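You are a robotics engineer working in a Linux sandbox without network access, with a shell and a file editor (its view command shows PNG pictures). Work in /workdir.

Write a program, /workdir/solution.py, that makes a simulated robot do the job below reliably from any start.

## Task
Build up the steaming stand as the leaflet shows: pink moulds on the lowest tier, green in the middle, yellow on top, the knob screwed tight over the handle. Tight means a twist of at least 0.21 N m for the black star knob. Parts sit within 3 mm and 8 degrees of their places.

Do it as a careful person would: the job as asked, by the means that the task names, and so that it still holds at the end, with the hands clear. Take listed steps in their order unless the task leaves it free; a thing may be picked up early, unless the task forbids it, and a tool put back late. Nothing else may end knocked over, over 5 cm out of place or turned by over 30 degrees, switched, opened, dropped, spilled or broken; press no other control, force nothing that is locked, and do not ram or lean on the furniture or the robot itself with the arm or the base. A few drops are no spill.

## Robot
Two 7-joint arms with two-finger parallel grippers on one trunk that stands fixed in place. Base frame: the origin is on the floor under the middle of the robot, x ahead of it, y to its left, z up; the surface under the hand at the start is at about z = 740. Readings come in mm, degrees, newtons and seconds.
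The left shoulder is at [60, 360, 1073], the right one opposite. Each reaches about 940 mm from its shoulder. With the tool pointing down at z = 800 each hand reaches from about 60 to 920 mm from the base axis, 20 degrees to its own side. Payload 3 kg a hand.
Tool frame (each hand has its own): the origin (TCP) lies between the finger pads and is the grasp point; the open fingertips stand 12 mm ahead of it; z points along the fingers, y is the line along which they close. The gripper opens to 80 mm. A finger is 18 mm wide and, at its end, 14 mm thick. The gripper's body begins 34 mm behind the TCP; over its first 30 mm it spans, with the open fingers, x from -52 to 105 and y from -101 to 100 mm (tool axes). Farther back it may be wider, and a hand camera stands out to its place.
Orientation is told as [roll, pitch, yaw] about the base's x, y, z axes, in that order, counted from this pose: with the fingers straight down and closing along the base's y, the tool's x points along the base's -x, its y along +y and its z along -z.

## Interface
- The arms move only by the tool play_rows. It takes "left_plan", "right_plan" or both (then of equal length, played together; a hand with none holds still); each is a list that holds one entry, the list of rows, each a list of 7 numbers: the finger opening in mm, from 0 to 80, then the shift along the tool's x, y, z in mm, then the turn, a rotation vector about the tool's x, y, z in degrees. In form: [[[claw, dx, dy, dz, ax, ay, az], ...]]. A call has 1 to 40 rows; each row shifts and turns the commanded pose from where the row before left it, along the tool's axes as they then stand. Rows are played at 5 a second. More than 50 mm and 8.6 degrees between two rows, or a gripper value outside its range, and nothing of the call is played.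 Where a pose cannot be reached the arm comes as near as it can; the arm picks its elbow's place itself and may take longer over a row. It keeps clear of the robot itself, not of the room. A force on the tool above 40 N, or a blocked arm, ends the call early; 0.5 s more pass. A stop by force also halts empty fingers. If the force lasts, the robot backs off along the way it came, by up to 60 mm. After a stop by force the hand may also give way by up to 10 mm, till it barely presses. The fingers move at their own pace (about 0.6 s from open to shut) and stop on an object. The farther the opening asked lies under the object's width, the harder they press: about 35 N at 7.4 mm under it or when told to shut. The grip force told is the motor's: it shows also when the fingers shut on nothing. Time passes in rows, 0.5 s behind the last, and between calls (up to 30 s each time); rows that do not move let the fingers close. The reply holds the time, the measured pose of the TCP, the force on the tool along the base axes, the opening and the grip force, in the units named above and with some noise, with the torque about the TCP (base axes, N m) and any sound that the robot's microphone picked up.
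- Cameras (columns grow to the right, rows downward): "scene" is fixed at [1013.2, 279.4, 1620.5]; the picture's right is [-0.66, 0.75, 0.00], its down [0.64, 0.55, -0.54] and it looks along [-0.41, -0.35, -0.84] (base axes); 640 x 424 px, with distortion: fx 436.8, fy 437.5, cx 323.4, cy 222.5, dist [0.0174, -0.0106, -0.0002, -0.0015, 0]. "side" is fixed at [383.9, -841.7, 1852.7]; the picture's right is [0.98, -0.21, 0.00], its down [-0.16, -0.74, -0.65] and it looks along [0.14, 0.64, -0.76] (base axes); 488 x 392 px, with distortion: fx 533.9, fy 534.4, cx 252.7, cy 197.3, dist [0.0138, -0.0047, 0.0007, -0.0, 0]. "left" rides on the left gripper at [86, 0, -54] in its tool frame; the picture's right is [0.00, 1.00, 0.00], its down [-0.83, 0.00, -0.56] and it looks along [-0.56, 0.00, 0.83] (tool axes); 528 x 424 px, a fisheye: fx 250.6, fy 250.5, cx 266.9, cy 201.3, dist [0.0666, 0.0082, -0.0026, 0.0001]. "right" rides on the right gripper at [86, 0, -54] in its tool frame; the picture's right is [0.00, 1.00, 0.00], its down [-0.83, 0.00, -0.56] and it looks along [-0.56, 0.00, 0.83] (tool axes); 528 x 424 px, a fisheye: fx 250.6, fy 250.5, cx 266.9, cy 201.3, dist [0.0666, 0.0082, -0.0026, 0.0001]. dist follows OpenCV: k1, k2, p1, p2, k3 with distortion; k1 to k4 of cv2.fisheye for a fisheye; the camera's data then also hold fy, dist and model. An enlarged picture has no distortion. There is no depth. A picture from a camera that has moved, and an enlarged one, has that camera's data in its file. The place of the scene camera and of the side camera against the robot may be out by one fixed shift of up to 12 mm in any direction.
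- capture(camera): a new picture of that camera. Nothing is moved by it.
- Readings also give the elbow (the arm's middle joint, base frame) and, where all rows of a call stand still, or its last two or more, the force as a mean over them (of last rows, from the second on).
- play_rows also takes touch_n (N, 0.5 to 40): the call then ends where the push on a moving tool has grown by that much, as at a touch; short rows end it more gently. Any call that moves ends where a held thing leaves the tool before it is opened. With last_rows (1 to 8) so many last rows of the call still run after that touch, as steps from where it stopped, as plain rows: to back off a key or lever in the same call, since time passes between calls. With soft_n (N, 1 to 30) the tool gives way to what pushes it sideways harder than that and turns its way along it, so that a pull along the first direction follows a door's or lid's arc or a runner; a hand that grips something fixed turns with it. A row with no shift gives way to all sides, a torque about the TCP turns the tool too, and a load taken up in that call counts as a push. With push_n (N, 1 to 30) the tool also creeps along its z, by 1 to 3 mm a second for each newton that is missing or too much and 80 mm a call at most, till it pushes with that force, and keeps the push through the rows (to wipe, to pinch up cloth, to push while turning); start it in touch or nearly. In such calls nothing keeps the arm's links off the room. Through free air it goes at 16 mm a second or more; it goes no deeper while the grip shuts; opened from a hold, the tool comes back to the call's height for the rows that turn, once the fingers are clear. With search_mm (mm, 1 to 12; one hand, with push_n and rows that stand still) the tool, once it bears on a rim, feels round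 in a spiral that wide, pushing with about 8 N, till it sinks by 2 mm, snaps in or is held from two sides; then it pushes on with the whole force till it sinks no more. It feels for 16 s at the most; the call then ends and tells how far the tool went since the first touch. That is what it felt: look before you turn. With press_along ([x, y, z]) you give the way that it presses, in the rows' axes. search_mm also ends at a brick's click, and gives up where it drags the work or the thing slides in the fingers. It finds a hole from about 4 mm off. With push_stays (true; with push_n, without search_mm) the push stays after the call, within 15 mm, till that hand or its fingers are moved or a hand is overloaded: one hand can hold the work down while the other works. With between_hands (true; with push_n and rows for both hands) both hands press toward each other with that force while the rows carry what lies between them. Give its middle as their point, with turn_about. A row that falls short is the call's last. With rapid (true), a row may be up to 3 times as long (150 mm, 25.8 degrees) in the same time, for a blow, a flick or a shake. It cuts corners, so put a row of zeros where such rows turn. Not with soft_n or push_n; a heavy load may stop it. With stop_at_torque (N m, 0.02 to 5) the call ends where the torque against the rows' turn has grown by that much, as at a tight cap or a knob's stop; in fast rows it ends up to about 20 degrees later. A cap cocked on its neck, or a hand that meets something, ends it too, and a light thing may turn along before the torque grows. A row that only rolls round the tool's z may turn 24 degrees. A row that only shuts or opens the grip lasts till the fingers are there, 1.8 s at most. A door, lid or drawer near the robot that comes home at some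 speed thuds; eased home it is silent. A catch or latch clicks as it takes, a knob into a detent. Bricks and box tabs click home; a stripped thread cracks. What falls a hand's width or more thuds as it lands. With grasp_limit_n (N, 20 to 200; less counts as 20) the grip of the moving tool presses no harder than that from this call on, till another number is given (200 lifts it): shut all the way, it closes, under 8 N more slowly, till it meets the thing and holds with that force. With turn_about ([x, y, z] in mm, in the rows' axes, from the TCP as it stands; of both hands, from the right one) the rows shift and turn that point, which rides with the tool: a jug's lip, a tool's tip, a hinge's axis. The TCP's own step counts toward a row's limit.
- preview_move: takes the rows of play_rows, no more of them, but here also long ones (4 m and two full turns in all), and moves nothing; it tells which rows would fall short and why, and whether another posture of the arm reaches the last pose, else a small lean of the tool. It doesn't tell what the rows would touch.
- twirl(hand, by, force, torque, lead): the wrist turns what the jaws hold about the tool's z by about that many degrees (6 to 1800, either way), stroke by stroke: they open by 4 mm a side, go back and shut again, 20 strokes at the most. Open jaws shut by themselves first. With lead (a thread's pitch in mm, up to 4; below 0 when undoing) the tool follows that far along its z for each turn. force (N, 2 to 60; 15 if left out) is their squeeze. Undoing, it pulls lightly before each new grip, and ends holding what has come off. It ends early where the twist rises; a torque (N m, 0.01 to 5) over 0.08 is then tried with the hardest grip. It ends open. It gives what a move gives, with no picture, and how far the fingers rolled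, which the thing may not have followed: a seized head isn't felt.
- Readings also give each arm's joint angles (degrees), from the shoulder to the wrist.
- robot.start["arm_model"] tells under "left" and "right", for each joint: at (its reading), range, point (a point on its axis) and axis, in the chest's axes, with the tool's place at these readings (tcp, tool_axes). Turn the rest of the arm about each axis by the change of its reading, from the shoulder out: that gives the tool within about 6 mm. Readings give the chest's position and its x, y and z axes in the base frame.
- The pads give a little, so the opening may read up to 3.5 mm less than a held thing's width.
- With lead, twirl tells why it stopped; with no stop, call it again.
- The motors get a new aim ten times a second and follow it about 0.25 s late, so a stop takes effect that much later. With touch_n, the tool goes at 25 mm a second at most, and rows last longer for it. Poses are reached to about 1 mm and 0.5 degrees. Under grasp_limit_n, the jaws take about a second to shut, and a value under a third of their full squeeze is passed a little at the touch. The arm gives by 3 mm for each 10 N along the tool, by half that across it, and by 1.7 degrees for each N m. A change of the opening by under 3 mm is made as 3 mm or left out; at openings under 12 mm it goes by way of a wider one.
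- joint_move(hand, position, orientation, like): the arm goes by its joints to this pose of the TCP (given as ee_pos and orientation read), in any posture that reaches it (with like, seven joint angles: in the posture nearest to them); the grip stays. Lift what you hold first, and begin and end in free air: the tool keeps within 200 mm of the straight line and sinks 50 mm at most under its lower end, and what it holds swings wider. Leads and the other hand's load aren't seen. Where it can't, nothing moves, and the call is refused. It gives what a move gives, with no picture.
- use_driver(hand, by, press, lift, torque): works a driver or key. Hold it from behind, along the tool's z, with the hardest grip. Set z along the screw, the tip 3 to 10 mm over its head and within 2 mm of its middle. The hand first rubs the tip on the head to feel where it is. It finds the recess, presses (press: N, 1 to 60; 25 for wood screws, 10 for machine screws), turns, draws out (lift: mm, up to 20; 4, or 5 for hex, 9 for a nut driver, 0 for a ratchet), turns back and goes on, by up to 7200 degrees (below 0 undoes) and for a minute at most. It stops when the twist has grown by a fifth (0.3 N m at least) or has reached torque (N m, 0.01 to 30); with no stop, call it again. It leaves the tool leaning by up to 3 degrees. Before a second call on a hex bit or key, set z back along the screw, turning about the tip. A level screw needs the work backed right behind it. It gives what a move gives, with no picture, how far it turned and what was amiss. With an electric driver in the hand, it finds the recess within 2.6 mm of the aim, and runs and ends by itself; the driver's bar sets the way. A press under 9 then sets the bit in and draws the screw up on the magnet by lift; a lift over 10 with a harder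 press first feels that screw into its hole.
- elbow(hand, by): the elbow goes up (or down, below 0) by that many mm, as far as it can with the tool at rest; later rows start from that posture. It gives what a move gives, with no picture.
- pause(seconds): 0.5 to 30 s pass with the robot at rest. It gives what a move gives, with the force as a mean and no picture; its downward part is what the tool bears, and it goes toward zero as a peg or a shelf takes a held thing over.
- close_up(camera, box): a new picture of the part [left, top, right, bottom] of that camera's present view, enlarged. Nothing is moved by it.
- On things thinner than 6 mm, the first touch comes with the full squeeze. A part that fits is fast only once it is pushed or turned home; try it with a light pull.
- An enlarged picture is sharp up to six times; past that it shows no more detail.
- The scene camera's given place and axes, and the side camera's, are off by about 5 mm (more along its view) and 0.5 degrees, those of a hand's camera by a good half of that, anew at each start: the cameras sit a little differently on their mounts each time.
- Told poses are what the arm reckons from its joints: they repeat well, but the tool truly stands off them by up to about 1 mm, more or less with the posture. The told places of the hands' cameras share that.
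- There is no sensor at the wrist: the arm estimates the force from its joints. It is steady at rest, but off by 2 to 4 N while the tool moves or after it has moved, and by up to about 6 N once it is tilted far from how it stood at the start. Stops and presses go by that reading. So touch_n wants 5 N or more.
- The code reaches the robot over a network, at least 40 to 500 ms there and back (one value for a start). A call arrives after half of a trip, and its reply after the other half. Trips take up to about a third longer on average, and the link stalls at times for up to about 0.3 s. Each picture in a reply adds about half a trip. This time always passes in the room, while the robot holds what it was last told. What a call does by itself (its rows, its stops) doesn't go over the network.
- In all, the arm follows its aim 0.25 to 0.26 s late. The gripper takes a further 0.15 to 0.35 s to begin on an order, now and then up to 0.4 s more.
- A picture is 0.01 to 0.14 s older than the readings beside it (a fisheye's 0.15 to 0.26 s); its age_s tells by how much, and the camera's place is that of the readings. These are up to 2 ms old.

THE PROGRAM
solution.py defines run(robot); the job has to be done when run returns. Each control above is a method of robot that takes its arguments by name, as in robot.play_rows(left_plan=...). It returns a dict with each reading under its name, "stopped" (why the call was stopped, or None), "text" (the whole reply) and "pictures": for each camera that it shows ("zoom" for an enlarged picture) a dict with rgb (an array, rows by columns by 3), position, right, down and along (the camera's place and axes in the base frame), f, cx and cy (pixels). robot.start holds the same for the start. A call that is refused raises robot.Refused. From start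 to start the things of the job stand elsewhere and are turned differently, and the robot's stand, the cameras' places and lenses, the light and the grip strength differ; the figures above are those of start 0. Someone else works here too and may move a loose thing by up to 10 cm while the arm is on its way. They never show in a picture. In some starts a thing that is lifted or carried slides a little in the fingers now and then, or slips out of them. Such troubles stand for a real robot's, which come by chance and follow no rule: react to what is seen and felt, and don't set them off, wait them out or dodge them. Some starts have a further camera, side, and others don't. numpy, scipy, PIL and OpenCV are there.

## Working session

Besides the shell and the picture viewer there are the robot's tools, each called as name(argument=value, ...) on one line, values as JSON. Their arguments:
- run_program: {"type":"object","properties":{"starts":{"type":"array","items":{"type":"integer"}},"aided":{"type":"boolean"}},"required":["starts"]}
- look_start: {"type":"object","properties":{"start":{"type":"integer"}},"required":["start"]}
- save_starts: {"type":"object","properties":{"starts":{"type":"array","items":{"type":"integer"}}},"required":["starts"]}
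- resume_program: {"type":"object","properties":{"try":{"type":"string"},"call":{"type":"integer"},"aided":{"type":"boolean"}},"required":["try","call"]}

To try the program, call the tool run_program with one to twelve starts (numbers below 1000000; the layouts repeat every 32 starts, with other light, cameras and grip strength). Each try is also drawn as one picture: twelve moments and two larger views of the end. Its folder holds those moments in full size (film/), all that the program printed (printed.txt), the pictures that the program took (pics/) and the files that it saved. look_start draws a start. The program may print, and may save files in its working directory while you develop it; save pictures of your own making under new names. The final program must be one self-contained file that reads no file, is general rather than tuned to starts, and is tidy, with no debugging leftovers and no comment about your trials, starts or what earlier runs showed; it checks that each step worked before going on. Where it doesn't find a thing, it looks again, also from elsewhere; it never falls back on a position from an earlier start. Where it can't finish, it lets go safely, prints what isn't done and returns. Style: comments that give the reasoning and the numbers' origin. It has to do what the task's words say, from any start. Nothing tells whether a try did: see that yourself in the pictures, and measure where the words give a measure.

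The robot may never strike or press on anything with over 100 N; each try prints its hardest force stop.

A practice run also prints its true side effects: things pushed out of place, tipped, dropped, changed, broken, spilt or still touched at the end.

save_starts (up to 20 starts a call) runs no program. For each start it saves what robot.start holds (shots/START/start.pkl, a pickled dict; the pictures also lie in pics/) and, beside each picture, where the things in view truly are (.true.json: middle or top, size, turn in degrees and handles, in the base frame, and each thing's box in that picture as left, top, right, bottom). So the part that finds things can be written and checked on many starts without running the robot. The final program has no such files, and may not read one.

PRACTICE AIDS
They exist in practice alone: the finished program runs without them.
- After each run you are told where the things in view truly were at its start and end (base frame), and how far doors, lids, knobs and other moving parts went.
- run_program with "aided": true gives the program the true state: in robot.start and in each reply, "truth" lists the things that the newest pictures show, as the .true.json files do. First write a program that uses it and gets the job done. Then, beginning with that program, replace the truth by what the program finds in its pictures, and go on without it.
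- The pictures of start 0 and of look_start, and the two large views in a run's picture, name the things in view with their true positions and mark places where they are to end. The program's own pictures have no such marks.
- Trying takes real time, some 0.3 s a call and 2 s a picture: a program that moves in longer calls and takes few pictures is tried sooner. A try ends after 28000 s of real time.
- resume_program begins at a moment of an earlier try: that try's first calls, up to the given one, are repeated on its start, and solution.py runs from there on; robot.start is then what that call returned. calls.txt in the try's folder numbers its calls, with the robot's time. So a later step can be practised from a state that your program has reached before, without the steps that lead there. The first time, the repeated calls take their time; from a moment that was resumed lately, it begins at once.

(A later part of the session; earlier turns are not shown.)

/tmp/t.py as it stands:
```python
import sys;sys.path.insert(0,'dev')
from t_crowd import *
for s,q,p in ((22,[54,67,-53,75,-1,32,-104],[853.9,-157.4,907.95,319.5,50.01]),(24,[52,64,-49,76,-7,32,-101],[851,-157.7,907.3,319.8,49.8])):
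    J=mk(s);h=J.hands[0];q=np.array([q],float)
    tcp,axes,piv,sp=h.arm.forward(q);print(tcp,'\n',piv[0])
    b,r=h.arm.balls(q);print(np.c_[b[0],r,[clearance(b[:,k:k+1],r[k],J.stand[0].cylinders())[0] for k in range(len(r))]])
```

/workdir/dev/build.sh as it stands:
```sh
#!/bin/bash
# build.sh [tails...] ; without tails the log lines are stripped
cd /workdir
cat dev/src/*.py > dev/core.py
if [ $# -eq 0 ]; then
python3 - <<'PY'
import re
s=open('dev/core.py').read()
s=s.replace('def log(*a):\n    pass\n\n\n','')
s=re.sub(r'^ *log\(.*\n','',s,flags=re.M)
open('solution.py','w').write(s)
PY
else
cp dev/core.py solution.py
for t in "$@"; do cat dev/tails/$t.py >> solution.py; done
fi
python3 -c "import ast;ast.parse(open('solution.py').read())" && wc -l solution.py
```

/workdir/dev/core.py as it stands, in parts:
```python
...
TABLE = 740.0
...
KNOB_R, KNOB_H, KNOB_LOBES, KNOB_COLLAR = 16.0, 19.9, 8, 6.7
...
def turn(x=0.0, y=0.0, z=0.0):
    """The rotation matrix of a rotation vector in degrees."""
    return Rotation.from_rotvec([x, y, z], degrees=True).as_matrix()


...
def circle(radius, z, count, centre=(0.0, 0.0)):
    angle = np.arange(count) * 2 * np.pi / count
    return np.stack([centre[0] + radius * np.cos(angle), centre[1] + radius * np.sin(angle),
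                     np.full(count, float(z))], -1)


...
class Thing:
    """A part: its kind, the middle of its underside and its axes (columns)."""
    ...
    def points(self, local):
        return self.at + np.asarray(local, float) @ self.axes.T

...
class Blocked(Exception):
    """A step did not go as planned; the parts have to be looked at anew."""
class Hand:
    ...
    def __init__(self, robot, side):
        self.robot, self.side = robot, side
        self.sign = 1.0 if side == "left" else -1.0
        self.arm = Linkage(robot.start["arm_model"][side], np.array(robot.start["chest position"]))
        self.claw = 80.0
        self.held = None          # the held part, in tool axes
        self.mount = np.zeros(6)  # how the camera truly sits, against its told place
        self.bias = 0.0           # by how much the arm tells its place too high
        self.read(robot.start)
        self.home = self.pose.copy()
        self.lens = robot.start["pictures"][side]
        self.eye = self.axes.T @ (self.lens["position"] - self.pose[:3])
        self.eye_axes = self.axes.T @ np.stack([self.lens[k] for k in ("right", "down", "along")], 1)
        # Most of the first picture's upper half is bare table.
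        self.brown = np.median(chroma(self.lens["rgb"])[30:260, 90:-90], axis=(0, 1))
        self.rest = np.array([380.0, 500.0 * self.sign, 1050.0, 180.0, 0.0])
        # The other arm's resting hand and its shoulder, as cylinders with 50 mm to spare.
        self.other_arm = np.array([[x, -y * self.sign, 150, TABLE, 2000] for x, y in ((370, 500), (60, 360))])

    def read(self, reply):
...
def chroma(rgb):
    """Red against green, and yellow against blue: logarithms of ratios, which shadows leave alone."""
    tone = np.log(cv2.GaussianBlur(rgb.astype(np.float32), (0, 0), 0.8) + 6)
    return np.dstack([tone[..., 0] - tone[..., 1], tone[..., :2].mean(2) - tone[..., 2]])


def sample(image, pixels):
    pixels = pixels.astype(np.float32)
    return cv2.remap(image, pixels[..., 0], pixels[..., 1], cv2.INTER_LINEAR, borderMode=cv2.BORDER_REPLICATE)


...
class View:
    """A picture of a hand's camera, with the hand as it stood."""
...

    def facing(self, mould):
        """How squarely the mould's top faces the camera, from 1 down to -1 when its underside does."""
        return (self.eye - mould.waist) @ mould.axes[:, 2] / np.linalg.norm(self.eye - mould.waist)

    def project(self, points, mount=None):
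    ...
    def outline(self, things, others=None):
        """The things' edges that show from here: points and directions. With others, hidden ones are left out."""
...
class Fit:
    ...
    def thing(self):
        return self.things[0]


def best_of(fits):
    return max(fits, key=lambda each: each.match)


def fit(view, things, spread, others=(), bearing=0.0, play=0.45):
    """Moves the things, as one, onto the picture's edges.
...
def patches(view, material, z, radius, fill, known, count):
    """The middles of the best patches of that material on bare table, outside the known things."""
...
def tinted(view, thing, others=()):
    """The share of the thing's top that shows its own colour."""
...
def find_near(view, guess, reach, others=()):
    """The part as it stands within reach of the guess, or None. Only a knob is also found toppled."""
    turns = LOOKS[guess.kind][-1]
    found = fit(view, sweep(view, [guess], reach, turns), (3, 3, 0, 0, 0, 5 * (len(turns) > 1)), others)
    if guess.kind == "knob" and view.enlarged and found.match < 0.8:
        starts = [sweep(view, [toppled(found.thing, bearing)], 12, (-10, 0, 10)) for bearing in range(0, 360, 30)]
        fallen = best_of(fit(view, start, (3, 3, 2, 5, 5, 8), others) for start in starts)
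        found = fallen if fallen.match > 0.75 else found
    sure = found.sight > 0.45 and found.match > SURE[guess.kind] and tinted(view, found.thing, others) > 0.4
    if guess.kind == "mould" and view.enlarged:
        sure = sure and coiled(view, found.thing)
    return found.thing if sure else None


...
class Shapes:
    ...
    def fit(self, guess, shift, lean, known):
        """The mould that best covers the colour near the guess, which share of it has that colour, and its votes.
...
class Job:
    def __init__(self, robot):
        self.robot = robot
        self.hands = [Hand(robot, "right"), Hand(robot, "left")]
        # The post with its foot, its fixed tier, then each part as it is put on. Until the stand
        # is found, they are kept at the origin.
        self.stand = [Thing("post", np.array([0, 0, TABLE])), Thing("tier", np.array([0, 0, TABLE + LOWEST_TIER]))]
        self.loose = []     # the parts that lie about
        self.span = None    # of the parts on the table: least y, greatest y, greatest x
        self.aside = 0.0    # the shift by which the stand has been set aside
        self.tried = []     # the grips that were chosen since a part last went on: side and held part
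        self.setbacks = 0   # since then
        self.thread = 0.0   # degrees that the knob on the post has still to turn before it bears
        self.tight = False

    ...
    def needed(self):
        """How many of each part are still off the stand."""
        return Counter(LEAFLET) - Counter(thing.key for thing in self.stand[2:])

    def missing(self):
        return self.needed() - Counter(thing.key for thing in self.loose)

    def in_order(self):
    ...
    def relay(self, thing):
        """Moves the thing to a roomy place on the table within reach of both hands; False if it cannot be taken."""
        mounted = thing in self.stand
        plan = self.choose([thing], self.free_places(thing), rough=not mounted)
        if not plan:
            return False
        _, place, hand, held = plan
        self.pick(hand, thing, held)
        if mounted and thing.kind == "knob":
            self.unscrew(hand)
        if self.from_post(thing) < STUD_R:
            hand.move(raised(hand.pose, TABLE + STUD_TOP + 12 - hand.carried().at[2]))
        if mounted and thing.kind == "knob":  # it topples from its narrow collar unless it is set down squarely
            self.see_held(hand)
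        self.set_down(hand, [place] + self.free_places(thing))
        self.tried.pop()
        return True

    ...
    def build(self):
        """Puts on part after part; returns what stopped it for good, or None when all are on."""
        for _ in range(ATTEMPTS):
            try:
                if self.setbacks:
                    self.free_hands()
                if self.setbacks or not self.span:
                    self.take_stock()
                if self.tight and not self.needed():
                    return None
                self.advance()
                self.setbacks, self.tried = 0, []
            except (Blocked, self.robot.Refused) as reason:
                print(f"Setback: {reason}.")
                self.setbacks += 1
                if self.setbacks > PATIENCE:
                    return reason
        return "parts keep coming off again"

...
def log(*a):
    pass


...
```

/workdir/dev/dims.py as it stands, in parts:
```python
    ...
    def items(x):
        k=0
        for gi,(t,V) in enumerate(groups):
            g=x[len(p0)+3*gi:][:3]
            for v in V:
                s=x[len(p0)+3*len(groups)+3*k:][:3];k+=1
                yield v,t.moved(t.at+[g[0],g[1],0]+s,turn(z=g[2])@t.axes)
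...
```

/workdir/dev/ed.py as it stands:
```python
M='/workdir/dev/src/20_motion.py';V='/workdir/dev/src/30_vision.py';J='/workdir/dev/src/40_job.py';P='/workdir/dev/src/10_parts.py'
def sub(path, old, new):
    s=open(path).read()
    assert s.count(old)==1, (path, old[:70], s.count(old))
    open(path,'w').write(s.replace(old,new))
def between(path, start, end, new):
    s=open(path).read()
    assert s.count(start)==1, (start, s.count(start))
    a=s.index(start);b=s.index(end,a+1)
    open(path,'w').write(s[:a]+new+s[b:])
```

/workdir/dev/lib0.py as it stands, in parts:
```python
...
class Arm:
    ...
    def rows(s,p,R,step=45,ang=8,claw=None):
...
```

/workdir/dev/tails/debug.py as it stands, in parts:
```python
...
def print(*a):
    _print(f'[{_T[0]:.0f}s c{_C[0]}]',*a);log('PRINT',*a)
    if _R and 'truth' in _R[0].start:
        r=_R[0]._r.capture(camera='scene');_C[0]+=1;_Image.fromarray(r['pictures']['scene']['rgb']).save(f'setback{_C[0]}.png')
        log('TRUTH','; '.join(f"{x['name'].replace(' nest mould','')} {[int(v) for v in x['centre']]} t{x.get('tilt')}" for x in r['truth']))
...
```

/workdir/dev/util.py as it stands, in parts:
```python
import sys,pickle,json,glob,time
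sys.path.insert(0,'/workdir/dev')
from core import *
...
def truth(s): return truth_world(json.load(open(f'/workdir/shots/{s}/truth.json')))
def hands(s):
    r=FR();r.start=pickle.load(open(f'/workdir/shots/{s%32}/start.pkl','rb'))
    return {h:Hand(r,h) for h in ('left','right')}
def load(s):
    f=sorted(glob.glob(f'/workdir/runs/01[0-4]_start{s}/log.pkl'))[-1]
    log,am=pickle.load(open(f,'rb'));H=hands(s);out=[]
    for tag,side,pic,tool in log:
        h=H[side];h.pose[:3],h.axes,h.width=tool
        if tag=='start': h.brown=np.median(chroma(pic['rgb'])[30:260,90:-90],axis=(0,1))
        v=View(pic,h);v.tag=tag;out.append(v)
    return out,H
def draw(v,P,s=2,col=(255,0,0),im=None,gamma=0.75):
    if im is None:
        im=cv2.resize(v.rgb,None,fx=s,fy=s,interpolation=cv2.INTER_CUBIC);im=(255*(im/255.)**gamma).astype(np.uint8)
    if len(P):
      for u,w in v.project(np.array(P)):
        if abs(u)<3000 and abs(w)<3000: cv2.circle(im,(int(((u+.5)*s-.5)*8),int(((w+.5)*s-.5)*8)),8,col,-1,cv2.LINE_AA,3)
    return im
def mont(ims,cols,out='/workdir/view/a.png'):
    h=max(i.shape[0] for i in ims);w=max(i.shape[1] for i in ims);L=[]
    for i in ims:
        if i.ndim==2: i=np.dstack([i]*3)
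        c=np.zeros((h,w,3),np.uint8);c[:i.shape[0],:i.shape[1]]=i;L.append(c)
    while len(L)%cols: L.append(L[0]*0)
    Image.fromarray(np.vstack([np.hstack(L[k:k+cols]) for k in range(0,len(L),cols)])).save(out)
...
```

```bash
cd /workdir; cat > /tmp/r53.py <<'EOF'
import sys;sys.path.insert(0,'/workdir/dev')
from util import *
import core
D='/workdir/runs/053_start53/pics/'
def pic(n):
    j=json.load(open(D+n+'.json'));j={k:np.array(v) if isinstance(v,list) else v for k,v in j.items()};j['rgb']=np.array(Image.open(D+n+'.png').convert('RGB'));return j
H=hands(21);h=H['right'];h.brown=np.median(chroma(pic('000_right')['rgb'])[30:260,90:-90],axis=(0,1));print(h.brown)
p=pic('028_right');A=np.stack([p[k] for k in('right','down','along')],1);h.axes=A@h.eye_axes.T;h.pose[:3]=p['position']-h.axes@h.eye;h.width=80
v=View(p,h);known=truth(21);known=[t for t in known if t.at[0]>500]
ms=patches(v,'grey',TABLE+18,13,0.45,known,6);print(ms)
z=View(pic('036_zoom'),h)
of=core.fit;ims=[]
def f(*a,**k):
    r=of(*a,**k);print(' fit',round(r.match,2),round(r.sight,2),r.thing.at,round(r.thing.lean),'tint',round(float(tinted(z,r.thing)),2));return r
core.fit=f
for m in ms[:1]:
    t=find_near(z,Thing('knob',np.r_[m[:2],TABLE]),10,known);print(t)
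    if t: mont([draw(z,z.outline([t])[0],1),draw(v,ms,1)],2)
EOF
python3 /tmp/r53.py
```

```text
[0.23 0.39]
[array([ 714.1, -546.4,  758. ]), array([ 669.1, -549.4,  758. ]), array([615.1,  -6.4, 758. ]), array([ 951.1, -225.4,  758. ]), array([948.1,  29.6, 758. ]), array([951.1, -81.4, 758. ])]
 fit 0.0 0.0 [ 704.1 -536.4  740. ] 0 tint 0.0
 fit 0.0 0.0 [ 706.45 -533.9   745.3 ] 42 tint 0.0
 fit 0.0 0.0 [ 706.39 -535.85  745.3 ] 42 tint 0.0
 fit 0.0 0.0 [ 705.9  -537.86  745.3 ] 42 tint 0.0
 fit 0.0 0.0 [ 714.1 -537.8  745.3] 42 tint 0.0
 fit 0.0 0.0 [ 716.05 -539.11  745.3 ] 42 tint 0.0
 fit 0.0 0.0 [ 716.81 -535.85  745.3 ] 42 tint 0.0
 fit 0.0 0.0 [ 714.25 -527.65  745.3 ] 42 tint 0.0
 fit 0.0 0.0 [ 704.31 -520.7   745.3 ] 42 tint 0.0
 fit 0.0 0.0 [ 706.05 -519.94  745.3 ] 42 tint 0.0
 fit 0.0 0.0 [ 709.1 -537.5  745.3] 42 tint 0.0
 fit 0.0 0.0 [ 708.4  -538.69  745.3 ] 42 tint 0.0
 fit 0.0 0.0 [ 698.89 -540.7   745.3 ] 42 tint 0.0
None
```

```bash
cd /workdir/runs/053_start53; python3 - <<'EOF'
import json,glob,numpy as np
from PIL import Image
for f in sorted(glob.glob('pics/*.json'),key=lambda f:int(f.split('/')[1].split('_')[0])):
    n=int(f.split('/')[1].split('_')[0])
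    if 27<n<52 or 78<n<125:
        j=json.load(open(f));w,h=Image.open(f[:-5]+'.png').size
        d=np.array(j['along'])+np.array(j['right'])*(w/2-j['cx'])/j['f']+np.array(j['down'])*(h/2-j['cy'])/j['f'];p=np.array(j['position'])
        print(f[5:-5],w,h,j['f'],(p+d*(755-p[2])/d[2]).round())
EOF
sed -n 22,48p calls.txt | tr '\n' ';'
```

```text
028_right 528 424 250.6 [ 756. -184.  755.]
029_zoom 528 528 890.9 [ 426. -187.  755.]
030_zoom 528 528 708.0 [ 707. -582.  755.]
031_zoom 528 528 698.1 [ 639. -593.  755.]
032_zoom 528 528 1092.1 [ 959. -228.  755.]
033_zoom 528 528 878.8 [953.  42. 755.]
035_zoom 528 528 1010.3 [959. -76. 755.]
036_zoom 528 528 906.5 [ 951. -535.  755.]
039_right 528 424 250.6 [ 537. -161.  755.]
040_zoom 528 528 937.6 [533.   1. 755.]
044_left 528 424 250.6 [533. 135. 755.]
045_zoom 528 528 661.3 [652. 426. 755.]
046_zoom 528 528 733.7 [525. 365. 755.]
048_zoom 528 528 753.4 [453. 355. 755.]
049_zoom 528 528 553.2 [212. -15. 755.]
050_zoom 528 528 961.5 [530.  15. 755.]
079_right 528 424 250.6 [620.  31. 755.]
080_zoom 528 528 670.2 [671. -20. 755.]
082_zoom 528 528 602.6 [623. -48. 755.]
085_zoom 528 528 530.7 [580.  75. 755.]
087_zoom 528 528 531.7 [755.  62. 755.]
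090_zoom 528 528 531.7 [ 743. -110.  755.]
096_right 528 424 250.6 [619.  28. 755.]
100_zoom 528 528 840.3 [692. 134. 755.]
108_zoom 528 528 313.9 [635. -26. 755.]
110_zoom 528 528 264.5 [657. -32. 755.]
117_zoom 528 528 351.3 [672. -30. 755.]
121_zoom 528 528 805.0 [ 428. -200.  755.]
22 52.6 s close_up;23 53.4 s close_up;24 54.2 s close_up;25 55.2 s close_up;26 56.0 s close_up;27 56.9 s close_up;28 57.7 s close_up;29 64.2 s play_rows;30 64.5 s capture;31 65.8 s close_up;32 69.5 s play_rows;33 73.0 s play_rows;34 73.4 s capture;35 74.3 s close_up;36 75.0 s close_up;37 75.6 s close_up;38 76.2 s close_up;39 76.8 s close_up;40 82.2 s play_rows;41 82.6 s close_up;42 84.6 s play_rows;43 87.8 s play_rows;44 89.8 s play_rows;45 90.8 s play_rows;46 96.4 s play_rows;47 96.8 s close_up;48 100.0 s play_rows;
```

```bash
cd /workdir; sed -i 's/^for m in ms\[:1\]:/for m in [np.array([951,-535,758.]),np.array([949,-531,758.])]:/' /tmp/r53.py; python3 /tmp/r53.py
```

```text
[0.23 0.39]
[array([ 714.1, -546.4,  758. ]), array([ 669.1, -549.4,  758. ]), array([615.1,  -6.4, 758. ]), array([ 951.1, -225.4,  758. ]), array([948.1,  29.6, 758. ]), array([951.1, -81.4, 758. ])]
 fit 0.16 1.0 [ 955.49 -529.86  740.  ] 0 tint 1.0
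 fit 0.12 1.0 [ 940.97 -531.78  744.49] 39 tint 1.0
 fit 0.18 1.0 [ 934.62 -527.9   744.93] 41 tint 0.85
 fit 0.09 1.0 [ 942.71 -526.44  745.31] 44 tint 0.9
 fit 0.11 1.02 [ 955.25 -528.06  745.77] 44 tint 1.0
 fit 0.12 0.98 [ 958.77 -528.75  746.2 ] 43 tint 1.0
 fit 0.15 1.0 [ 960.07 -523.22  745.34] 44 tint 1.0
 fit 0.15 1.0 [ 961.88 -524.31  745.49] 43 tint 1.0
 fit 0.22 1.0 [ 980.33 -512.21  746.37] 49 tint 1.0
 fit 0.23 1.0 [ 975.63 -509.6   745.49] 45 tint 1.0
 fit 0.12 1.0 [ 966.71 -508.87  745.33] 44 tint 1.0
 fit 0.0 1.0 [ 950.96 -531.97  744.47] 42 tint 1.0
 fit 0.08 1.0 [ 932.15 -531.13  744.49] 45 tint 0.91
None
 fit 0.19 1.0 [ 955.46 -519.35  740.  ] 0 tint 1.0
 fit 0.1 1.0 [ 939.99 -530.83  744.27] 39 tint 1.0
 fit 0.12 1.0 [ 935.18 -514.85  744.5 ] 41 tint 0.86
 fit 0.13 1.0 [ 939.87 -518.77  744.77] 42 tint 0.88
 fit 0.11 1.06 [ 955.75 -527.47  745.58] 44 tint 1.0
 fit 0.17 1.0 [ 958.53 -518.95  746.15] 44 tint 1.0
 fit 0.2 1.0 [ 962.02 -514.15  745.6 ] 43 tint 1.0
 fit 0.2 1.0 [ 962.93 -510.83  745.71] 45 tint 1.0
 fit 0.27 1.0 [ 973.48 -502.14  743.21] 37 tint 1.0
 fit 0.23 1.0 [ 970.34 -498.8   743.27] 37 tint 1.0
 fit 0.15 1.0 [ 966.54 -508.28  744.41] 42 tint 1.0
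 fit 0.02 1.0 [ 941.99 -523.04  745.25] 42 tint 0.98
 fit 0.09 1.0 [ 934.7  -525.49  743.99] 40 tint 0.92
None
```

```bash
cd /workdir; cat > /tmp/r53b.py <<'EOF'
exec(open('/tmp/r53.py').read().split("z=View")[0])
known=truth(21)
ms=patches(v,'grey',TABLE+18,13,0.45,[t for t in known if t.kind!='handle'],12);print(np.round(ms))
z=View(pic('036_zoom'),h)
m=[m for m in ms if m[0]>900 and m[1]<-450]
print(m)
of=core.fit;best=[]
def f(*a,**k):
    r=of(*a,**k);best.append(r);return r
core.fit=f
for dx in(-3,0,3):
  for dy in (-3,0,3):
    best.clear();t=find_near(z,Thing('knob',np.r_[m[0][:2]+(dx,dy),TABLE]),10,known);b=max(best,key=lambda r:r.match);print(t is not None,round(best[0].match,2),round(b.match,2),round(b.sight,2),b.thing.at)
EOF
python3 /tmp/r53b.py; cd runs/053_start53; python3 - <<'EOF'
import json,glob,numpy as np
from PIL import Image
L=[]
for f in sorted(glob.glob('pics/*.json'),key=lambda f:int(f.split('/')[1].split('_')[0])):
    n=int(f.split('/')[1].split('_')[0])
    j=json.load(open(f));w,h=Image.open(f[:-5]+'.png').size
    d=np.array(j['along'])+np.array(j['right'])*(w/2-j['cx'])/j['f']+np.array(j['down'])*(h/2-j['cy'])/j['f'];p=np.array(j['position'])
    L.append(f"{f[5:-5]} {j['f']:.0f} {(p+d*(755-p[2])/d[2])[:2].round()}")
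print('; '.join(L[-75:]))
EOF
```

```text
[0.23 0.39]
[array([ 714.1, -546.4,  758. ]), array([ 669.1, -549.4,  758. ]), array([615.1,  -6.4, 758. ]), array([ 951.1, -225.4,  758. ]), array([948.1,  29.6, 758. ]), array([951.1, -81.4, 758. ])]
[[ 714. -546.  758.]
 [ 669. -549.  758.]
 [ 615.   -6.  758.]
 [ 951. -225.  758.]
 [ 948.   30.  758.]
 [ 951.  -81.  758.]
 [ 951. -549.  758.]
 [ 954. -135.  758.]
 [ 951. -489.  758.]
 [ 660.  -72.  758.]
 [ 648.   36.  758.]
 [ 948.  168.  758.]]
[array([ 951.1, -549.4,  758. ]), array([ 951.1, -489.4,  758. ])]
True 0.15 0.83 1.0 [ 952.47 -563.29  746.77]
True 0.08 0.84 1.0 [ 955.79 -556.86  746.24]
True 0.15 0.83 1.0 [ 952.48 -563.31  746.75]
True 0.09 0.84 1.0 [ 957.27 -554.76  745.7 ]
True 0.08 0.84 1.0 [ 953.45 -561.8   746.44]
True 0.09 0.83 1.0 [ 953.64 -560.62  746.75]
True 0.08 0.83 1.0 [ 956.92 -553.8   746.44]
True 0.08 0.83 1.0 [ 957.02 -553.55  746.45]
True 0.09 0.84 1.0 [ 957.25 -554.84  745.69]
502_zoom 381 [829.  99.]; 510_zoom 301 [584. -87.]; 511_zoom 1460 [701.  31.]; 518_zoom 370 [624. -40.]; 521_zoom 785 [600. 169.]; 527_zoom 320 [691. -77.]; 529_zoom 270 [714. -52.]; 536_zoom 350 [705. -24.]; 539_zoom 823 [ 629. -161.]; 545_zoom 314 [694.  20.]; 547_zoom 279 [676.   1.]; 553_zoom 387 [653. -29.]; 556_zoom 812 [ 724. -285.]; 563_zoom 292 [683. -76.]; 565_zoom 249 [661. -58.]; 571_zoom 375 [644. -18.]; 573_zoom 808 [448. -18.]; 579_zoom 290 [641.  41.]; 581_zoom 249 [659.  18.]; 587_zoom 370 [681. -20.]; 589_zoom 606 [584. -87.]; 591_zoom 495 [505. 407.]; 593_zoom 486 [980. 278.]; 596_zoom 497 [1070. -194.]; 599_zoom 432 [530.  22.]; 610_zoom 432 [421.  73.]; 616_zoom 380 [512.  19.]; 617_zoom 1418 [662. -56.]; 624_zoom 460 [598. -13.]; 626_zoom 602 [583. -88.]; 629_zoom 495 [504. 410.]; 631_zoom 490 [976.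 273.]; 633_zoom 496 [1074. -196.]; 638_right 251 [615.  32.]; 639_zoom 435 [684. -26.]; 641_zoom 603 [583. -86.]; 643_zoom 494 [500. 411.]; 645_zoom 494 [970. 270.]; 647_zoom 495 [1064. -190.]; 650_right 251 [617.  31.]; 655_right 251 [667.  -2.]; 656_zoom 470 [669.   1.]; 659_zoom 605 [583. -87.]; 661_zoom 496 [505. 403.]; 663_zoom 490 [971. 274.]; 665_zoom 497 [1071. -195.]; 670_right 251 [666.  -0.]; 672_right 251 [630.  42.]; 673_zoom 442 [660. -49.]; 675_zoom 602 [584. -89.]; 677_zoom 498 [507. 403.]; 679_zoom 489 [977. 277.]; 681_zoom 498 [1066. -198.]; 684_right 251 [632.  42.]; 690_right 251 [583.  34.]; 691_zoom 398 [730. -28.]; 693_zoom 603 [584. -88.]; 695_zoom 496 [506. 401.]; 697_zoom 491 [974. 275.]; 699_zoom 496 [1069. -192.]; 704_right 251 [581.  33.]; 707_right 251 [687.  18.]; 708_zoom 460 [643. -13.]; 710_zoom 602 [583. -89.]; 712_zoom 496 [509. 399.]; 714_zoom 488 [974. 274.]; 716_zoom 500 [1065. -190.]; 719_right 251 [690.  19.]; 722_right 251 [586.  35.]; 723_zoom 405 [696. -55.]; 725_zoom 602 [583. -89.]; 727_zoom 493 [503. 410.]; 729_zoom 489 [979. 278.]; 731_zoom 496 [1067. -192.]; 736_right 251 [586.  34.]
```

```bash
cd /workdir; cat > /tmp/r53c.py <<'EOF'
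exec(open('/tmp/r53.py').read().split("z=View")[0])
z=View(pic('036_zoom'),h)
t=find_near(z,Thing('knob',np.r_[951,-549,TABLE]),10,[]);print(t.at,t.lean,len(z.outline([t])[0]))
im=draw(z,z.outline([t])[0],1)
mont([im],1)
print(z.project(t.at[None]))
r=fit(z,[t],(0,0,0,0,0,0));print(r.match,r.sight)
EOF
python3 /tmp/r53c.py
```

```text
[0.23 0.39]
[array([ 714.1, -546.4,  758. ]), array([ 669.1, -549.4,  758. ]), array([615.1,  -6.4, 758. ]), array([ 951.1, -225.4,  758. ]), array([948.1,  29.6, 758. ]), array([951.1, -81.4, 758. ])]
[ 952.56 -563.21  746.72] 46.77445711413045 184
[[311.93 284.12]]
0.8260869565217391 1.0
```

View /workdir/view/a.png

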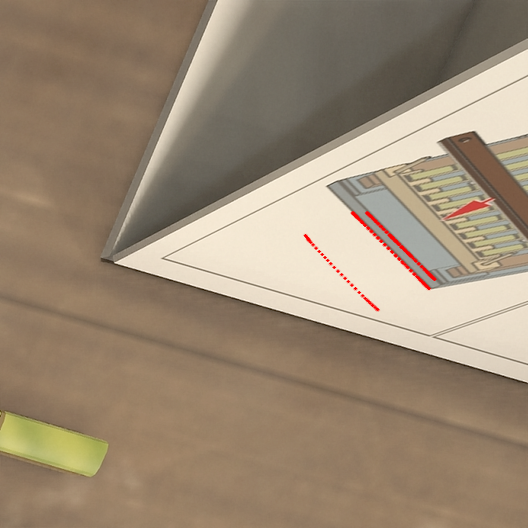

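```bash
cd /workdir; cat > /tmp/kdark.py <<'EOF'
import sys;sys.path.insert(0,'/workdir/dev')
from util import *
import re
H=hands(0);out=[]
for lg in sorted(glob.glob('/workdir/runs/0[345]*/log.txt')):
    d=lg[:-7];rows=[]
    for l in open(lg):
        m=re.match(r'fit (\d+) (\w+) knob 1 m ([\d.]+) s ([\d.]+) at \[(.*?)\] yaw (\S+) lean (\S+)',l)
        if not m or float(m[3])<0.6: continue
        at=np.array(m[5].split(),float)
        if at[2]>750: continue
        try: p,tool,side,mount,bias,brown,things,spread,others,bearing=pickle.load(open(f'{d}fit{int(m[1]):03d}.pkl','rb'))
        except Exception as e: continue
        h=H[side];h.pose[:3],h.axes,h.width=tool;h.mount,h.bias,h.brown=mount,bias,brown
        v=View(p,h);t=Thing(*things[0])
        if float(m[7])>8: t=fit(v,[t],spread).thing
        else: t=Thing('knob',at,turn(z=float(m[6])))
        g=v.rgb.astype(np.float32).mean(2)
        top=np.median(sample(g,v.project(t.points(circle(9,KNOB_H,24)))[None]));ar=sample(g,v.project(circle(26,TABLE,36,t.at))[None])
        e=v.eye-t.at
        rows.append(f"{top:.0f}/{np.median(ar):.0f}={top/np.median(ar):.2f} m{m[3]}"+(f" T f{e@t.axes[:,2]/np.linalg.norm(e):.2f}" if t.lean>8 else ''))
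    if rows: print(d[14:-1],' | '.join(rows[:9]))
EOF
timeout 300 python3 /tmp/kdark.py | cut -c1-260 | tail -60
```

```text
030_start5 31/45=0.70 m0.98
032_start27 61/80=0.76 m0.95
032_start5 35/46=0.76 m0.91
032_start8 49/43=1.13 m0.89
032_start9 47/64=0.74 m0.88 | 70/73=0.96 m0.98
035_start1 100/93=1.08 m0.99
035_start5 35/48=0.73 m0.91 | 26/38=0.69 m0.99 | 30/52=0.57 m1.0 | 31/45=0.69 m0.99 | 26/47=0.55 m1.0
035_start8 48/43=1.10 m0.9
035_start9 47/64=0.73 m0.9
040_start1 99/90=1.10 m0.99
040_start5 35/45=0.77 m0.88 | 29/41=0.71 m0.99
040_start8 48/43=1.11 m0.9 | 31/47=0.65 m0.92
040_start9 47/64=0.74 m0.91 | 43/67=0.65 m0.99
043_start11 47/63=0.74 m0.99 | 52/62=0.84 m0.99
043_start12 65/89=0.74 m0.9 | 71/74=0.96 m0.99
043_start13 55/54=1.01 m0.88 | 45/69=0.65 m0.98
043_start6 63/86=0.73 m0.86 | 57/59=0.96 m0.99
045_start15 75/84=0.89 m1.0 | 31/57=0.55 m0.98
045_start17 57/79=0.72 m0.9 | 38/62=0.61 m0.96
045_start19 95/98=0.97 m0.93 | 54/73=0.74 m0.99
045_start21 96/97=0.99 m0.98 | 27/42=0.64 m0.96
046_start17 39/65=0.60 m0.95
047_start22 62/80=0.78 m0.89 | 31/58=0.54 m0.98
047_start24 39/49=0.80 m0.9 | 58/54=1.07 m0.99 | 33/36=0.91 m0.98
047_start27 65/84=0.77 m0.97 | 43/65=0.66 m0.94 | 37/53=0.69 m0.97
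047_start4 36/45=0.81 m0.88 | 48/60=0.80 m1.0 | 67/74=0.90 m0.99 | 60/66=0.91 m0.89 | 49/71=0.70 m0.98 | 62/69=0.90 m0.93 | 69/74=0.93 m0.99
050_start26 60/74=0.81 m0.88 | 27/46=0.60 m0.98
050_start28 49/55=0.90 m0.88 | 39/50=0.78 m1.0
050_start29 57/59=0.95 m0.95 | 28/46=0.62 m0.99
050_start30 47/47=0.99 m0.93 | 50/46=1.08 m0.98
050_start31 44/58=0.76 m0.9 | 41/61=0.68 m0.97
050_start34 60/65=0.93 m0.97 | 44/53=0.83 m0.97
051_start32 67/72=0.93 m0.94 | 28/52=0.53 m0.99
051_start33 130/120=1.08 m0.99 | 45/86=0.53 m0.99
051_start35 66/94=0.70 m0.93 | 46/68=0.67 m0.96
051_start37 58/55=1.04 m0.9 | 30/42=0.72 m0.98
051_start39 50/57=0.89 m0.95
051_start40 56/61=0.91 m0.98 | 45/68=0.66 m0.99
051_start41 37/48=0.78 m0.86 | 72/71=1.01 m1.0
051_start42 49/69=0.71 m0.91 | 37/53=0.70 m0.99 | 44/61=0.72 m0.97
051_start44 86/87=0.99 m0.98 | 39/67=0.57 m0.99 | 41/61=0.67 m1.0
051_start45 54/56=0.97 m0.98 | 27/52=0.52 m0.98
051_start46 66/75=0.87 m0.95 | 45/62=0.73 m0.99 | 42/58=0.72 m0.6
051_start48 64/65=0.99 m0.9 | 30/54=0.55 m0.97
052_start1 90/83=1.09 m0.99 | 31/50=0.61 m0.97 | 46/62=0.75 m0.9 T f0.80 | 46/62=0.75 m0.9 T f0.80 | 46/62=0.75 m0.92 T f0.80 | 53/78=0.68 m0.99 T f0.88 | 64/76=0.85 m0.97
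052_start14 59/70=0.84 m0.95 | 48/70=0.68 m0.98 | 46/105=0.44 m0.85 T f0.96 | 46/104=0.44 m0.85 T f0.96 | 43/83=0.51 m0.88 T f0.36 | 37/76=0.48 m0.99 | 49/63=0.78 m0.98 | 47/85=0.55 m0.89 T f1.00 | 47/85=0.55 m0.88 T f1.00
```

```bash
cd /workdir/dev; python3 - <<'EOF'
from ed import *
sub(V,'''        fallen = best_of(fit(view, start, (3, 3, 2, 5, 5, 8), others) for start in starts)
        found = fallen if fallen.match > 0.75 else found
''','''        fallen = [fit(view, start, (3, 3, 2, 5, 5, 8), others) for start in starts]
        # Seen edge-on, its outline is three straight lines, which many other things have too.
        found = best_of([found] + [each for each in fallen if each.match > 0.75 and view.facing(each.thing) > 0.3])
''')
sub(V,'''    def facing(self, mould):
        """How squarely the mould's top faces the camera, from 1 down to -1 when its underside does."""
        return (self.eye - mould.waist) @ mould.axes[:, 2] / np.linalg.norm(self.eye - mould.waist)
''','''    def facing(self, part):
        """How squarely the part's top faces the camera, from 1 down to -1 when its underside does."""
        return (self.eye - part.waist) @ part.axes[:, 2] / np.linalg.norm(self.eye - part.waist)
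''')
sub(J,'''        self.setbacks = 0   # since then
''','''        self.doubted = []   # the loose parts that no grip could take since then
        self.setbacks = 0   # since then
''')
sub(J,'''        return self.needed() - Counter(thing.key for thing in self.loose)
''','''        """How many of each part are still to be found. One that no grip can take may well be something else."""
        return self.needed() - Counter(thing.key for thing in self.loose if thing not in self.doubted)
''')
sub(J,'''        if not plan:
            raise Blocked(f"no grip can put the {things[0].name} on")
''','''        if not plan:
            self.doubted += things
            raise Blocked(f"no grip can put the {things[0].name} on")
''')
sub(J,'''self.setbacks, self.tried = 0, []''','''self.setbacks, self.tried, self.doubted = 0, [], []''')
EOF
cd ..; dev/build.sh debug; python3 /tmp/r53b.py | tail -9; sed -n 70,140p dev/tails/debug.py
```

```text
2101 solution.py
False 0.15 0.83 1.0 [ 952.47 -563.29  746.77]
False 0.08 0.84 1.0 [ 955.79 -556.86  746.24]
False 0.15 0.83 1.0 [ 952.48 -563.31  746.75]
False 0.09 0.84 1.0 [ 957.27 -554.76  745.7 ]
False 0.08 0.84 1.0 [ 953.45 -561.8   746.44]
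False 0.09 0.83 1.0 [ 953.64 -560.62  746.75]
False 0.08 0.83 1.0 [ 956.92 -553.8   746.44]
False 0.08 0.83 1.0 [ 957.02 -553.55  746.45]
False 0.09 0.84 1.0 [ 957.25 -554.84  745.69]
    c=np.array(b[0]['centre']);out=[];bad=''
    for x in T:
        d=np.array(x['centre'])-c
        if np.hypot(*d[:2])>85 or x is b[0] or x['centre'][2]<770: continue
        n=x['name'].split()[0 if 'mould' in x['name'] else -1]
        if 'mould' in x['name']:
            dz=x['centre'][2]-dict(pink=775,green=821,yellow=867)[n]
            if dz>15: continue
            a=np.degrees(np.arctan2(d[1],d[0]))-b[0]['yaw'];q=int(a%360//90);key=(n,q)
            dy=wrap(x['yaw']-b[0]['yaw']-_W.get(key,x['yaw']-b[0]['yaw']));_W[key]=x['yaw']-b[0]['yaw']
            if abs(dz)>2.5 or x['tilt']>6: bad=' BAD'
            if abs(dy)>2.5 or abs(dz)>2.5 or x['tilt']>6: out.append(f"{n[0]}{q}:dz{dz:.0f} t{x['tilt']} dyaw{dy:.0f}")
        elif np.hypot(*d[:2])<5: out.append(f"{n}:z{x['centre'][2]:.0f} t{x['tilt']} y{wrap(x['yaw']-b[0]['yaw'],90):.0f}")
    log(f'   WATCH c{_C[0]}{bad} base',c[:2],b[0]['yaw'],' | '.join(out))
class _Robot:
    def __init__(s,r): s._r=r;s.start=r.start;s.Refused=r.Refused;s.last=None;s.n=0;s.t0=_time.time()
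    def __getattr__(s,k):
        f=getattr(s._r,k)
        def g(**a):
            s.n+=1
            if s.n>1700 or _time.time()-s.t0>3000: raise SystemExit('guard: too long')
            _C[0]+=1;r=f(**a);_T[0]=r.get('clock',_T[0]);s.last=r
            if k not in('play_rows','capture','close_up') or 'search_mm' in a or 'stop_at_torque' in a: log('   CALL',k,{x:y for x,y in a.items() if 'plan' not in x},'|',r['stopped'],'|',' '.join(l for l in r['text'].split('\n') if not l.startswith(('left_','right_','chest','clock')))[:500])
            if k in('capture','close_up') and 'truth' in r: _watch(r['truth'])
            snd=[l for l in r['text'].split('\n') if 'sound' in l.lower() or 'heard' in l.lower()]
            if snd: log('   SOUND',snd)
            return r
        return g
def _state(J):
    return dict(stand=[_tt(t) for t in J.stand],loose=[_tt(t) for t in J.loose],span=J.span,setbacks=J.setbacks,thread=J.thread,tight=J.tight,
                hands=[{k:(_tt(v) if isinstance(v,Thing) else v.__dict__ if k=='arm' else v) for k,v in h.__dict__.items() if k!='robot'} for h in J.hands])
def _restore(robot,path):
    S=_pickle.load(open(path,'rb'));J=Job.__new__(Job);J.robot=robot;J.span=S['span'];J.setbacks=S.get('setbacks',0);J.tried=[];J.aside=0.0;J.thread=S.get('thread',0);J.tight=S.get('tight',False)
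    J.stand=[Thing(*t) for t in S['stand']];J.loose=[Thing(*t) for t in S['loose']];J.hands=[]
    for d in S['hands']:
        h=Hand.__new__(Hand);h.__dict__.update(d);h.robot=robot
        h.arm=Linkage.__new__(Linkage);h.arm.__dict__.update(d['arm']);h.held=d['held'] and Thing(*d['held']);J.hands.append(h)
    _C[0]=int(path.split('state')[-1].split('.')[0])
    return J
def _mark(name):
    f=getattr(Job,name)
    def g(self,*a,**k):
        _pickle.dump(_state(self),open(f'state{_C[0]}.pkl','wb'))
        log(f'== {name} c{_C[0]} t={_T[0]:.0f}',*[(x.name,x.at) if isinstance(x,Thing) else x.side if isinstance(x,Hand) else x for x in a[:2]])
        return f(self,*a,**k)
    setattr(Job,name,g)
for _n in ('advance','free_hands','pick','screw_down','slide_on','relay','inspect','right','locate','unscrew','carry_stand'): _mark(_n)
_run=run
def run(robot):
    _R.append(_Robot(robot));_moves(robot.start.get('truth',[]));_run(_R[0])
def _peek(label):
    if _R and 'truth' in _R[0].start:
        r=_R[0].capture(camera='scene');log('PEEK',label,[(x['centre'],x['yaw'],x['tilt'],{k:v for k,v in x.items() if k not in('name','centre','yaw','tilt','size','box','foot_top_z')}) for x in r['truth'] if 'knob' in x['name']])
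def _after(cls,name):
    f=getattr(cls,name)
    def g(self,*a,**k):
        r=f(self,*a,**k);_peek(name);return r
    setattr(cls,name,g)
_after(Hand,'twirl');_after(Job,'wrench')
_around=Job.around
def _a(self,point,distance,reach):
    S=_around(self,point,distance,reach);h=S.views[0].hand
    T=_R[0].capture(camera='scene')['truth'] if 'truth' in _R[0].start else []
    _pickle.dump(dict(views=[(v.picture,v.tool) for v in S.views],hand=(h.side,h.mount,h.bias,h.brown),middle=point,reach=reach,stand=[_tt(t) for t in self.stand],loose=[_tt(t) for t in self.loose],truth=T),open(f'shapes{_C[0]}.pkl','wb'))
    log('   AROUND',f'shapes{_C[0]}',[(int(np.degrees(np.arctan2(*(v.eye-point)[1::-1]))),int(np.degrees(np.arccos((v.eye-point)[2]/np.linalg.norm(v.eye-point))))) for v in S.views],
        '; '.join(f"{x['name'].split()[0]} {[int(v) for v in x['centre']]} t{x.get('tilt')}" for x in T if 'mould' in x['name'] and x['tilt']>5 and np.linalg.norm(np.array(x['centre'])-point)<reach+30))
    return S
Job.around=_a
```

run_program(starts=[56,59,71,78], aided=true)

```text
start 56: the program ran to its end; ended at 889 s after 392 calls; force stops 0; side effects: none; picture: runs/054_start56/film.png
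truly, at the start (base frame, mm): steaming stand base middle [646.0, -28.0, 837.0], turned -93.0 degrees; pink nest mould middle [531.0, 198.0, 753.0], turned 103.0 degrees; pink nest mould middle [725.0, -287.0, 753.0], turned 24.0 degrees; pink nest mould middle [701.0, 195.0, 753.0], turned 91.0 degrees; pink nest mould middle [388.0, -63.0, 753.0], turned -145.0 degrees; steaming tier middle [850.0, 21.0, 763.0], turned -90.0 degrees; green nest mould middle [617.0, 198.0, 753.0], turned -20.0 degrees; green nest mould middle [602.0, -274.0, 753.0], turned 147.0 degrees; green nest mould middle [436.0, -199.0, 753.0], turned -88.0 degrees; green nest mould middle [596.0, 100.0, 753.0], turned -114.0 degrees; steaming tier middle [851.0, -160.0, 763.0], turned -90.0 degrees; yellow nest mould middle [445.0, 188.0, 753.0], turned 21.0 degrees; yellow nest mould middle [605.0, -188.0, 753.0], turned -14.0 degrees; yellow nest mould middle [825.0, -307.0, 753.0], turned -95.0 degrees; yellow nest mould middle [426.0, 77.0, 753.0], turned -136.0 degrees; wooden lifting handle middle [524.0, -69.0, 747.0], turned -106.0 degrees
truly, at the end (base frame, mm): steaming stand base middle [647.0, -26.0, 837.0], turned -96.0 degrees; pink nest mould middle [604.0, -61.0, 775.0], turned 131.0 degrees; pink nest mould middle [612.0, 17.0, 775.0], turned -118.0 degrees; pink nest mould middle [692.0, 10.0, 775.0], turned -132.0 degrees; pink nest mould middle [684.0, -70.0, 775.0], turned -177.0 degrees; steaming tier middle [648.0, -26.0, 883.0], turned -97.0 degrees; green nest mould middle [691.0, 11.0, 821.0], turned 68.0 degrees; green nest mould middle [684.0, -69.0, 821.0], turned -75.0 degrees; green nest mould middle [603.0, -62.0, 821.0], turned 90.0 degrees; green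 nest mould middle [611.0, 18.0, 821.0], turned -146.0 degrees; steaming tier middle [647.0, -26.0, 837.0], turned 175.0 degrees; yellow nest mould middle [604.0, -61.0, 867.0], turned -32.0 degrees; yellow nest mould middle [692.0, 9.0, 867.0], turned 173.0 degrees; yellow nest mould middle [613.0, 18.0, 867.0], turned 133.0 degrees; yellow nest mould middle [683.0, -71.0, 867.0], turned 41.0 degrees; wooden lifting handle middle [648.0, -26.0, 913.0], turned -96.0 degrees
[889s c391] Done: all parts are on the stand, and the knob is tight.

start 59: the program ran to its end; ended at 2751 s after 1454 calls; force stops 0; side effects: none; picture: runs/054_start59/film.png
truly, at the start (base frame, mm): steaming stand base middle [734.0, -42.0, 837.0], turned -84.0 degrees; pink nest mould middle [828.0, 214.0, 753.0], turned 0.0 degrees; pink nest mould middle [629.0, -302.0, 753.0], turned 85.0 degrees; pink nest mould middle [754.0, 214.0, 753.0], turned -171.0 degrees; pink nest mould middle [461.0, -162.0, 753.0], turned 39.0 degrees; steaming tier middle [908.0, 98.0, 763.0], turned -89.0 degrees; green nest mould middle [660.0, 202.0, 753.0], turned -174.0 degrees; green nest mould middle [703.0, -179.0, 753.0], turned -76.0 degrees; green nest mould middle [782.0, -226.0, 753.0], turned -7.0 degrees; green nest mould middle [741.0, 98.0, 753.0], turned -87.0 degrees; steaming tier middle [907.0, -226.0, 763.0], turned -1.0 degrees; yellow nest mould middle [543.0, 119.0, 753.0], turned -2.0 degrees; yellow nest mould middle [603.0, -183.0, 753.0], turned 7.0 degrees; yellow nest mould middle [715.0, -309.0, 753.0], turned 80.0 degrees; yellow nest mould middle [668.0, 126.0, 753.0], turned -4.0 degrees; wooden lifting handle middle [521.0, -17.0,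 747.0], turned 38.0 degrees
truly, at the end (base frame, mm): steaming stand base middle [640.0, -36.0, 837.0], turned -87.0 degrees; pink nest mould middle [602.0, -78.0, 775.0], turned -30.0 degrees; pink nest mould middle [682.0, -74.0, 775.0], turned 85.0 degrees; pink nest mould middle [599.0, 2.0, 775.0], turned 99.0 degrees; pink nest mould middle [678.0, 6.0, 775.0], turned 99.0 degrees; steaming tier middle [641.0, -36.0, 883.0], turned -172.0 degrees; green nest mould middle [682.0, -74.0, 821.0], turned -80.0 degrees; green nest mould middle [599.0, 3.0, 821.0], turned -70.0 degrees; green nest mould middle [602.0, -77.0, 821.0], turned -65.0 degrees; green nest mould middle [679.0, 6.0, 821.0], turned -130.0 degrees; steaming tier middle [640.0, -35.0, 837.0], turned 3.0 degrees; yellow nest mould middle [595.0, -2.0, 867.0], turned -13.0 degrees; yellow nest mould middle [606.0, -81.0, 867.0], turned -128.0 degrees; yellow nest mould middle [674.0, 9.0, 867.0], turned -66.0 degrees; yellow nest mould middle [686.0, -70.0, 867.0], turned -17.0 degrees; wooden lifting handle middle [641.0, -36.0, 913.0], turned -87.0 degrees
[138s c66] Setback: a pink mould does not seem to sit in its ring.
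[720s c356] Setback: a mould has left its ring.
[1705s c802] Setback: no grip can put the knob on.
[1867s c907] Setback: no grip can put the knob on.
[2046s c1020] Setback: no grip can put the knob on.
[2222s c1127] Setback: no grip can put the knob on.
[2398s c1236] Setback: no grip can put the knob on.
[2563s c1339] Setback: no grip can put the knob on.
[2741s c1449] Setback: no grip can put the knob on.
[2751s c1453] Not done, because no grip can put the knob on. Still to do: put on 1 x knob, tighten the knob.

start 71: the program ran to its end; ended at 959 s after 413 calls; force stops 0; side effects: none; picture: runs/054_start71/film.png
truly, at the start (base frame, mm): steaming stand base middle [653.0, 63.0, 837.0], turned -93.0 degrees; pink nest mould middle [357.0, 131.0, 753.0], turned -180.0 degrees; pink nest mould middle [460.0, -163.0, 753.0], turned -99.0 degrees; pink nest mould middle [851.0, 357.0, 753.0], turned 42.0 degrees; pink nest mould middle [543.0, -78.0, 753.0], turned 124.0 degrees; steaming tier middle [827.0, 213.0, 763.0], turned -88.0 degrees; green nest mould middle [549.0, 223.0, 753.0], turned -35.0 degrees; green nest mould middle [625.0, -177.0, 753.0], turned -34.0 degrees; green nest mould middle [731.0, -75.0, 753.0], turned 44.0 degrees; green nest mould middle [878.0, 62.0, 753.0], turned 83.0 degrees; steaming tier middle [851.0, -60.0, 763.0], turned -90.0 degrees; yellow nest mould middle [673.0, 248.0, 753.0], turned 85.0 degrees; yellow nest mould middle [631.0, -82.0, 753.0], turned -7.0 degrees; yellow nest mould middle [752.0, -189.0, 753.0], turned -83.0 degrees; yellow nest mould middle [443.0, 178.0, 753.0], turned -179.0 degrees; wooden lifting handle middle [515.0, 82.0, 747.0], turned -92.0 degrees
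truly, at the end (base frame, mm): steaming stand base middle [653.0, 63.0, 837.0], turned -104.0 degrees; pink nest mould middle [625.0, 112.0, 775.0], turned -11.0 degrees; pink nest mould middle [702.0, 92.0, 775.0], turned -31.0 degrees; pink nest mould middle [605.0, 35.0, 775.0], turned 20.0 degrees; pink nest mould middle [682.0, 14.0, 775.0], turned -138.0 degrees; steaming tier middle [653.0, 64.0, 837.0], turned -105.0 degrees; green nest mould middle [624.0, 113.0, 821.0], turned -67.0 degrees; green nest mould middle [603.0, 35.0, 821.0], turned -137.0 degrees; green nest mould middle [682.0, 15.0, 821.0], turned 62.0 degrees; green nest mould middle [702.0, 92.0, 821.0], turned 41.0 degrees; steaming tier middle [653.0, 64.0, 883.0], turned -105.0 degrees; yellow nest mould middle [604.0, 36.0, 867.0], turned -97.0 degrees; yellow nest mould middle [701.0, 92.0, 867.0], turned 141.0 degrees; yellow nest mould middle [624.0, 113.0, 867.0], turned -95.0 degrees; yellow nest mould middle [681.0, 15.0, 867.0], turned -30.0 degrees; wooden lifting handle middle [654.0, 63.0, 913.0], turned -15.0 degrees
[959s c412] Done: all parts are on the stand, and the knob is tight.

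start 78: the program ran to its end; ended at 1129 s after 413 calls; force stops 0; side effects: none; picture: runs/054_start78/film.png
truly, at the start (base frame, mm): steaming stand base middle [633.0, 26.0, 837.0], turned -90.0 degrees; pink nest mould middle [509.0, 80.0, 753.0], turned -105.0 degrees; pink nest mould middle [648.0, -247.0, 753.0], turned 150.0 degrees; pink nest mould middle [763.0, 271.0, 753.0], turned 160.0 degrees; pink nest mould middle [755.0, -249.0, 753.0], turned -28.0 degrees; steaming tier middle [851.0, 150.0, 763.0], turned -90.0 degrees; green nest mould middle [651.0, 255.0, 753.0], turned 44.0 degrees; green nest mould middle [470.0, -217.0, 753.0], turned -78.0 degrees; green nest mould middle [900.0, -258.0, 753.0], turned 170.0 degrees; green nest mould middle [731.0, 165.0, 753.0], turned 111.0 degrees; steaming tier middle [796.0, -113.0, 763.0], turned -87.0 degrees; yellow nest mould middle [501.0, 255.0, 753.0], turned -65.0 degrees; yellow nest mould middle [661.0, -131.0, 753.0], turned 26.0 degrees; yellow nest mould middle [559.0, -162.0, 753.0], turned 123.0 degrees; yellow nest mould middle [619.0, 154.0, 753.0], turned 131.0 degrees; wooden lifting handle middle [404.0, 103.0, 747.0], turned 39.0 degrees
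truly, at the end (base frame, mm): steaming stand base middle [635.0, 28.0, 837.0], turned -101.0 degrees; pink nest mould middle [666.0, -19.0, 775.0], turned 74.0 degrees; pink nest mould middle [603.0, 75.0, 775.0], turned -101.0 degrees; pink nest mould middle [682.0, 60.0, 775.0], turned -141.0 degrees; pink nest mould middle [587.0, -3.0, 775.0], turned -70.0 degrees; steaming tier middle [634.0, 28.0, 883.0], turned -11.0 degrees; green nest mould middle [587.0, -4.0, 821.0], turned -78.0 degrees; green nest mould middle [666.0, -19.0, 821.0], turned 20.0 degrees; green nest mould middle [603.0, 74.0, 821.0], turned 156.0 degrees; green nest mould middle [682.0, 59.0, 821.0], turned 69.0 degrees; steaming tier middle [635.0, 27.0, 837.0], turned -101.0 degrees; yellow nest mould middle [680.0, 59.0, 867.0], turned 103.0 degrees; yellow nest mould middle [587.0, -4.0, 867.0], turned 13.0 degrees; yellow nest mould middle [665.0, -19.0, 867.0], turned -69.0 degrees; yellow nest mould middle [602.0, 75.0, 867.0], turned 120.0 degrees; wooden lifting handle middle [634.0, 28.0, 913.0], turned -102.0 degrees
[491s c210] Setback: the tier slipped out of the fingers.
[1128s c412] Done: all parts are on the stand, and the knob is tight.
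```

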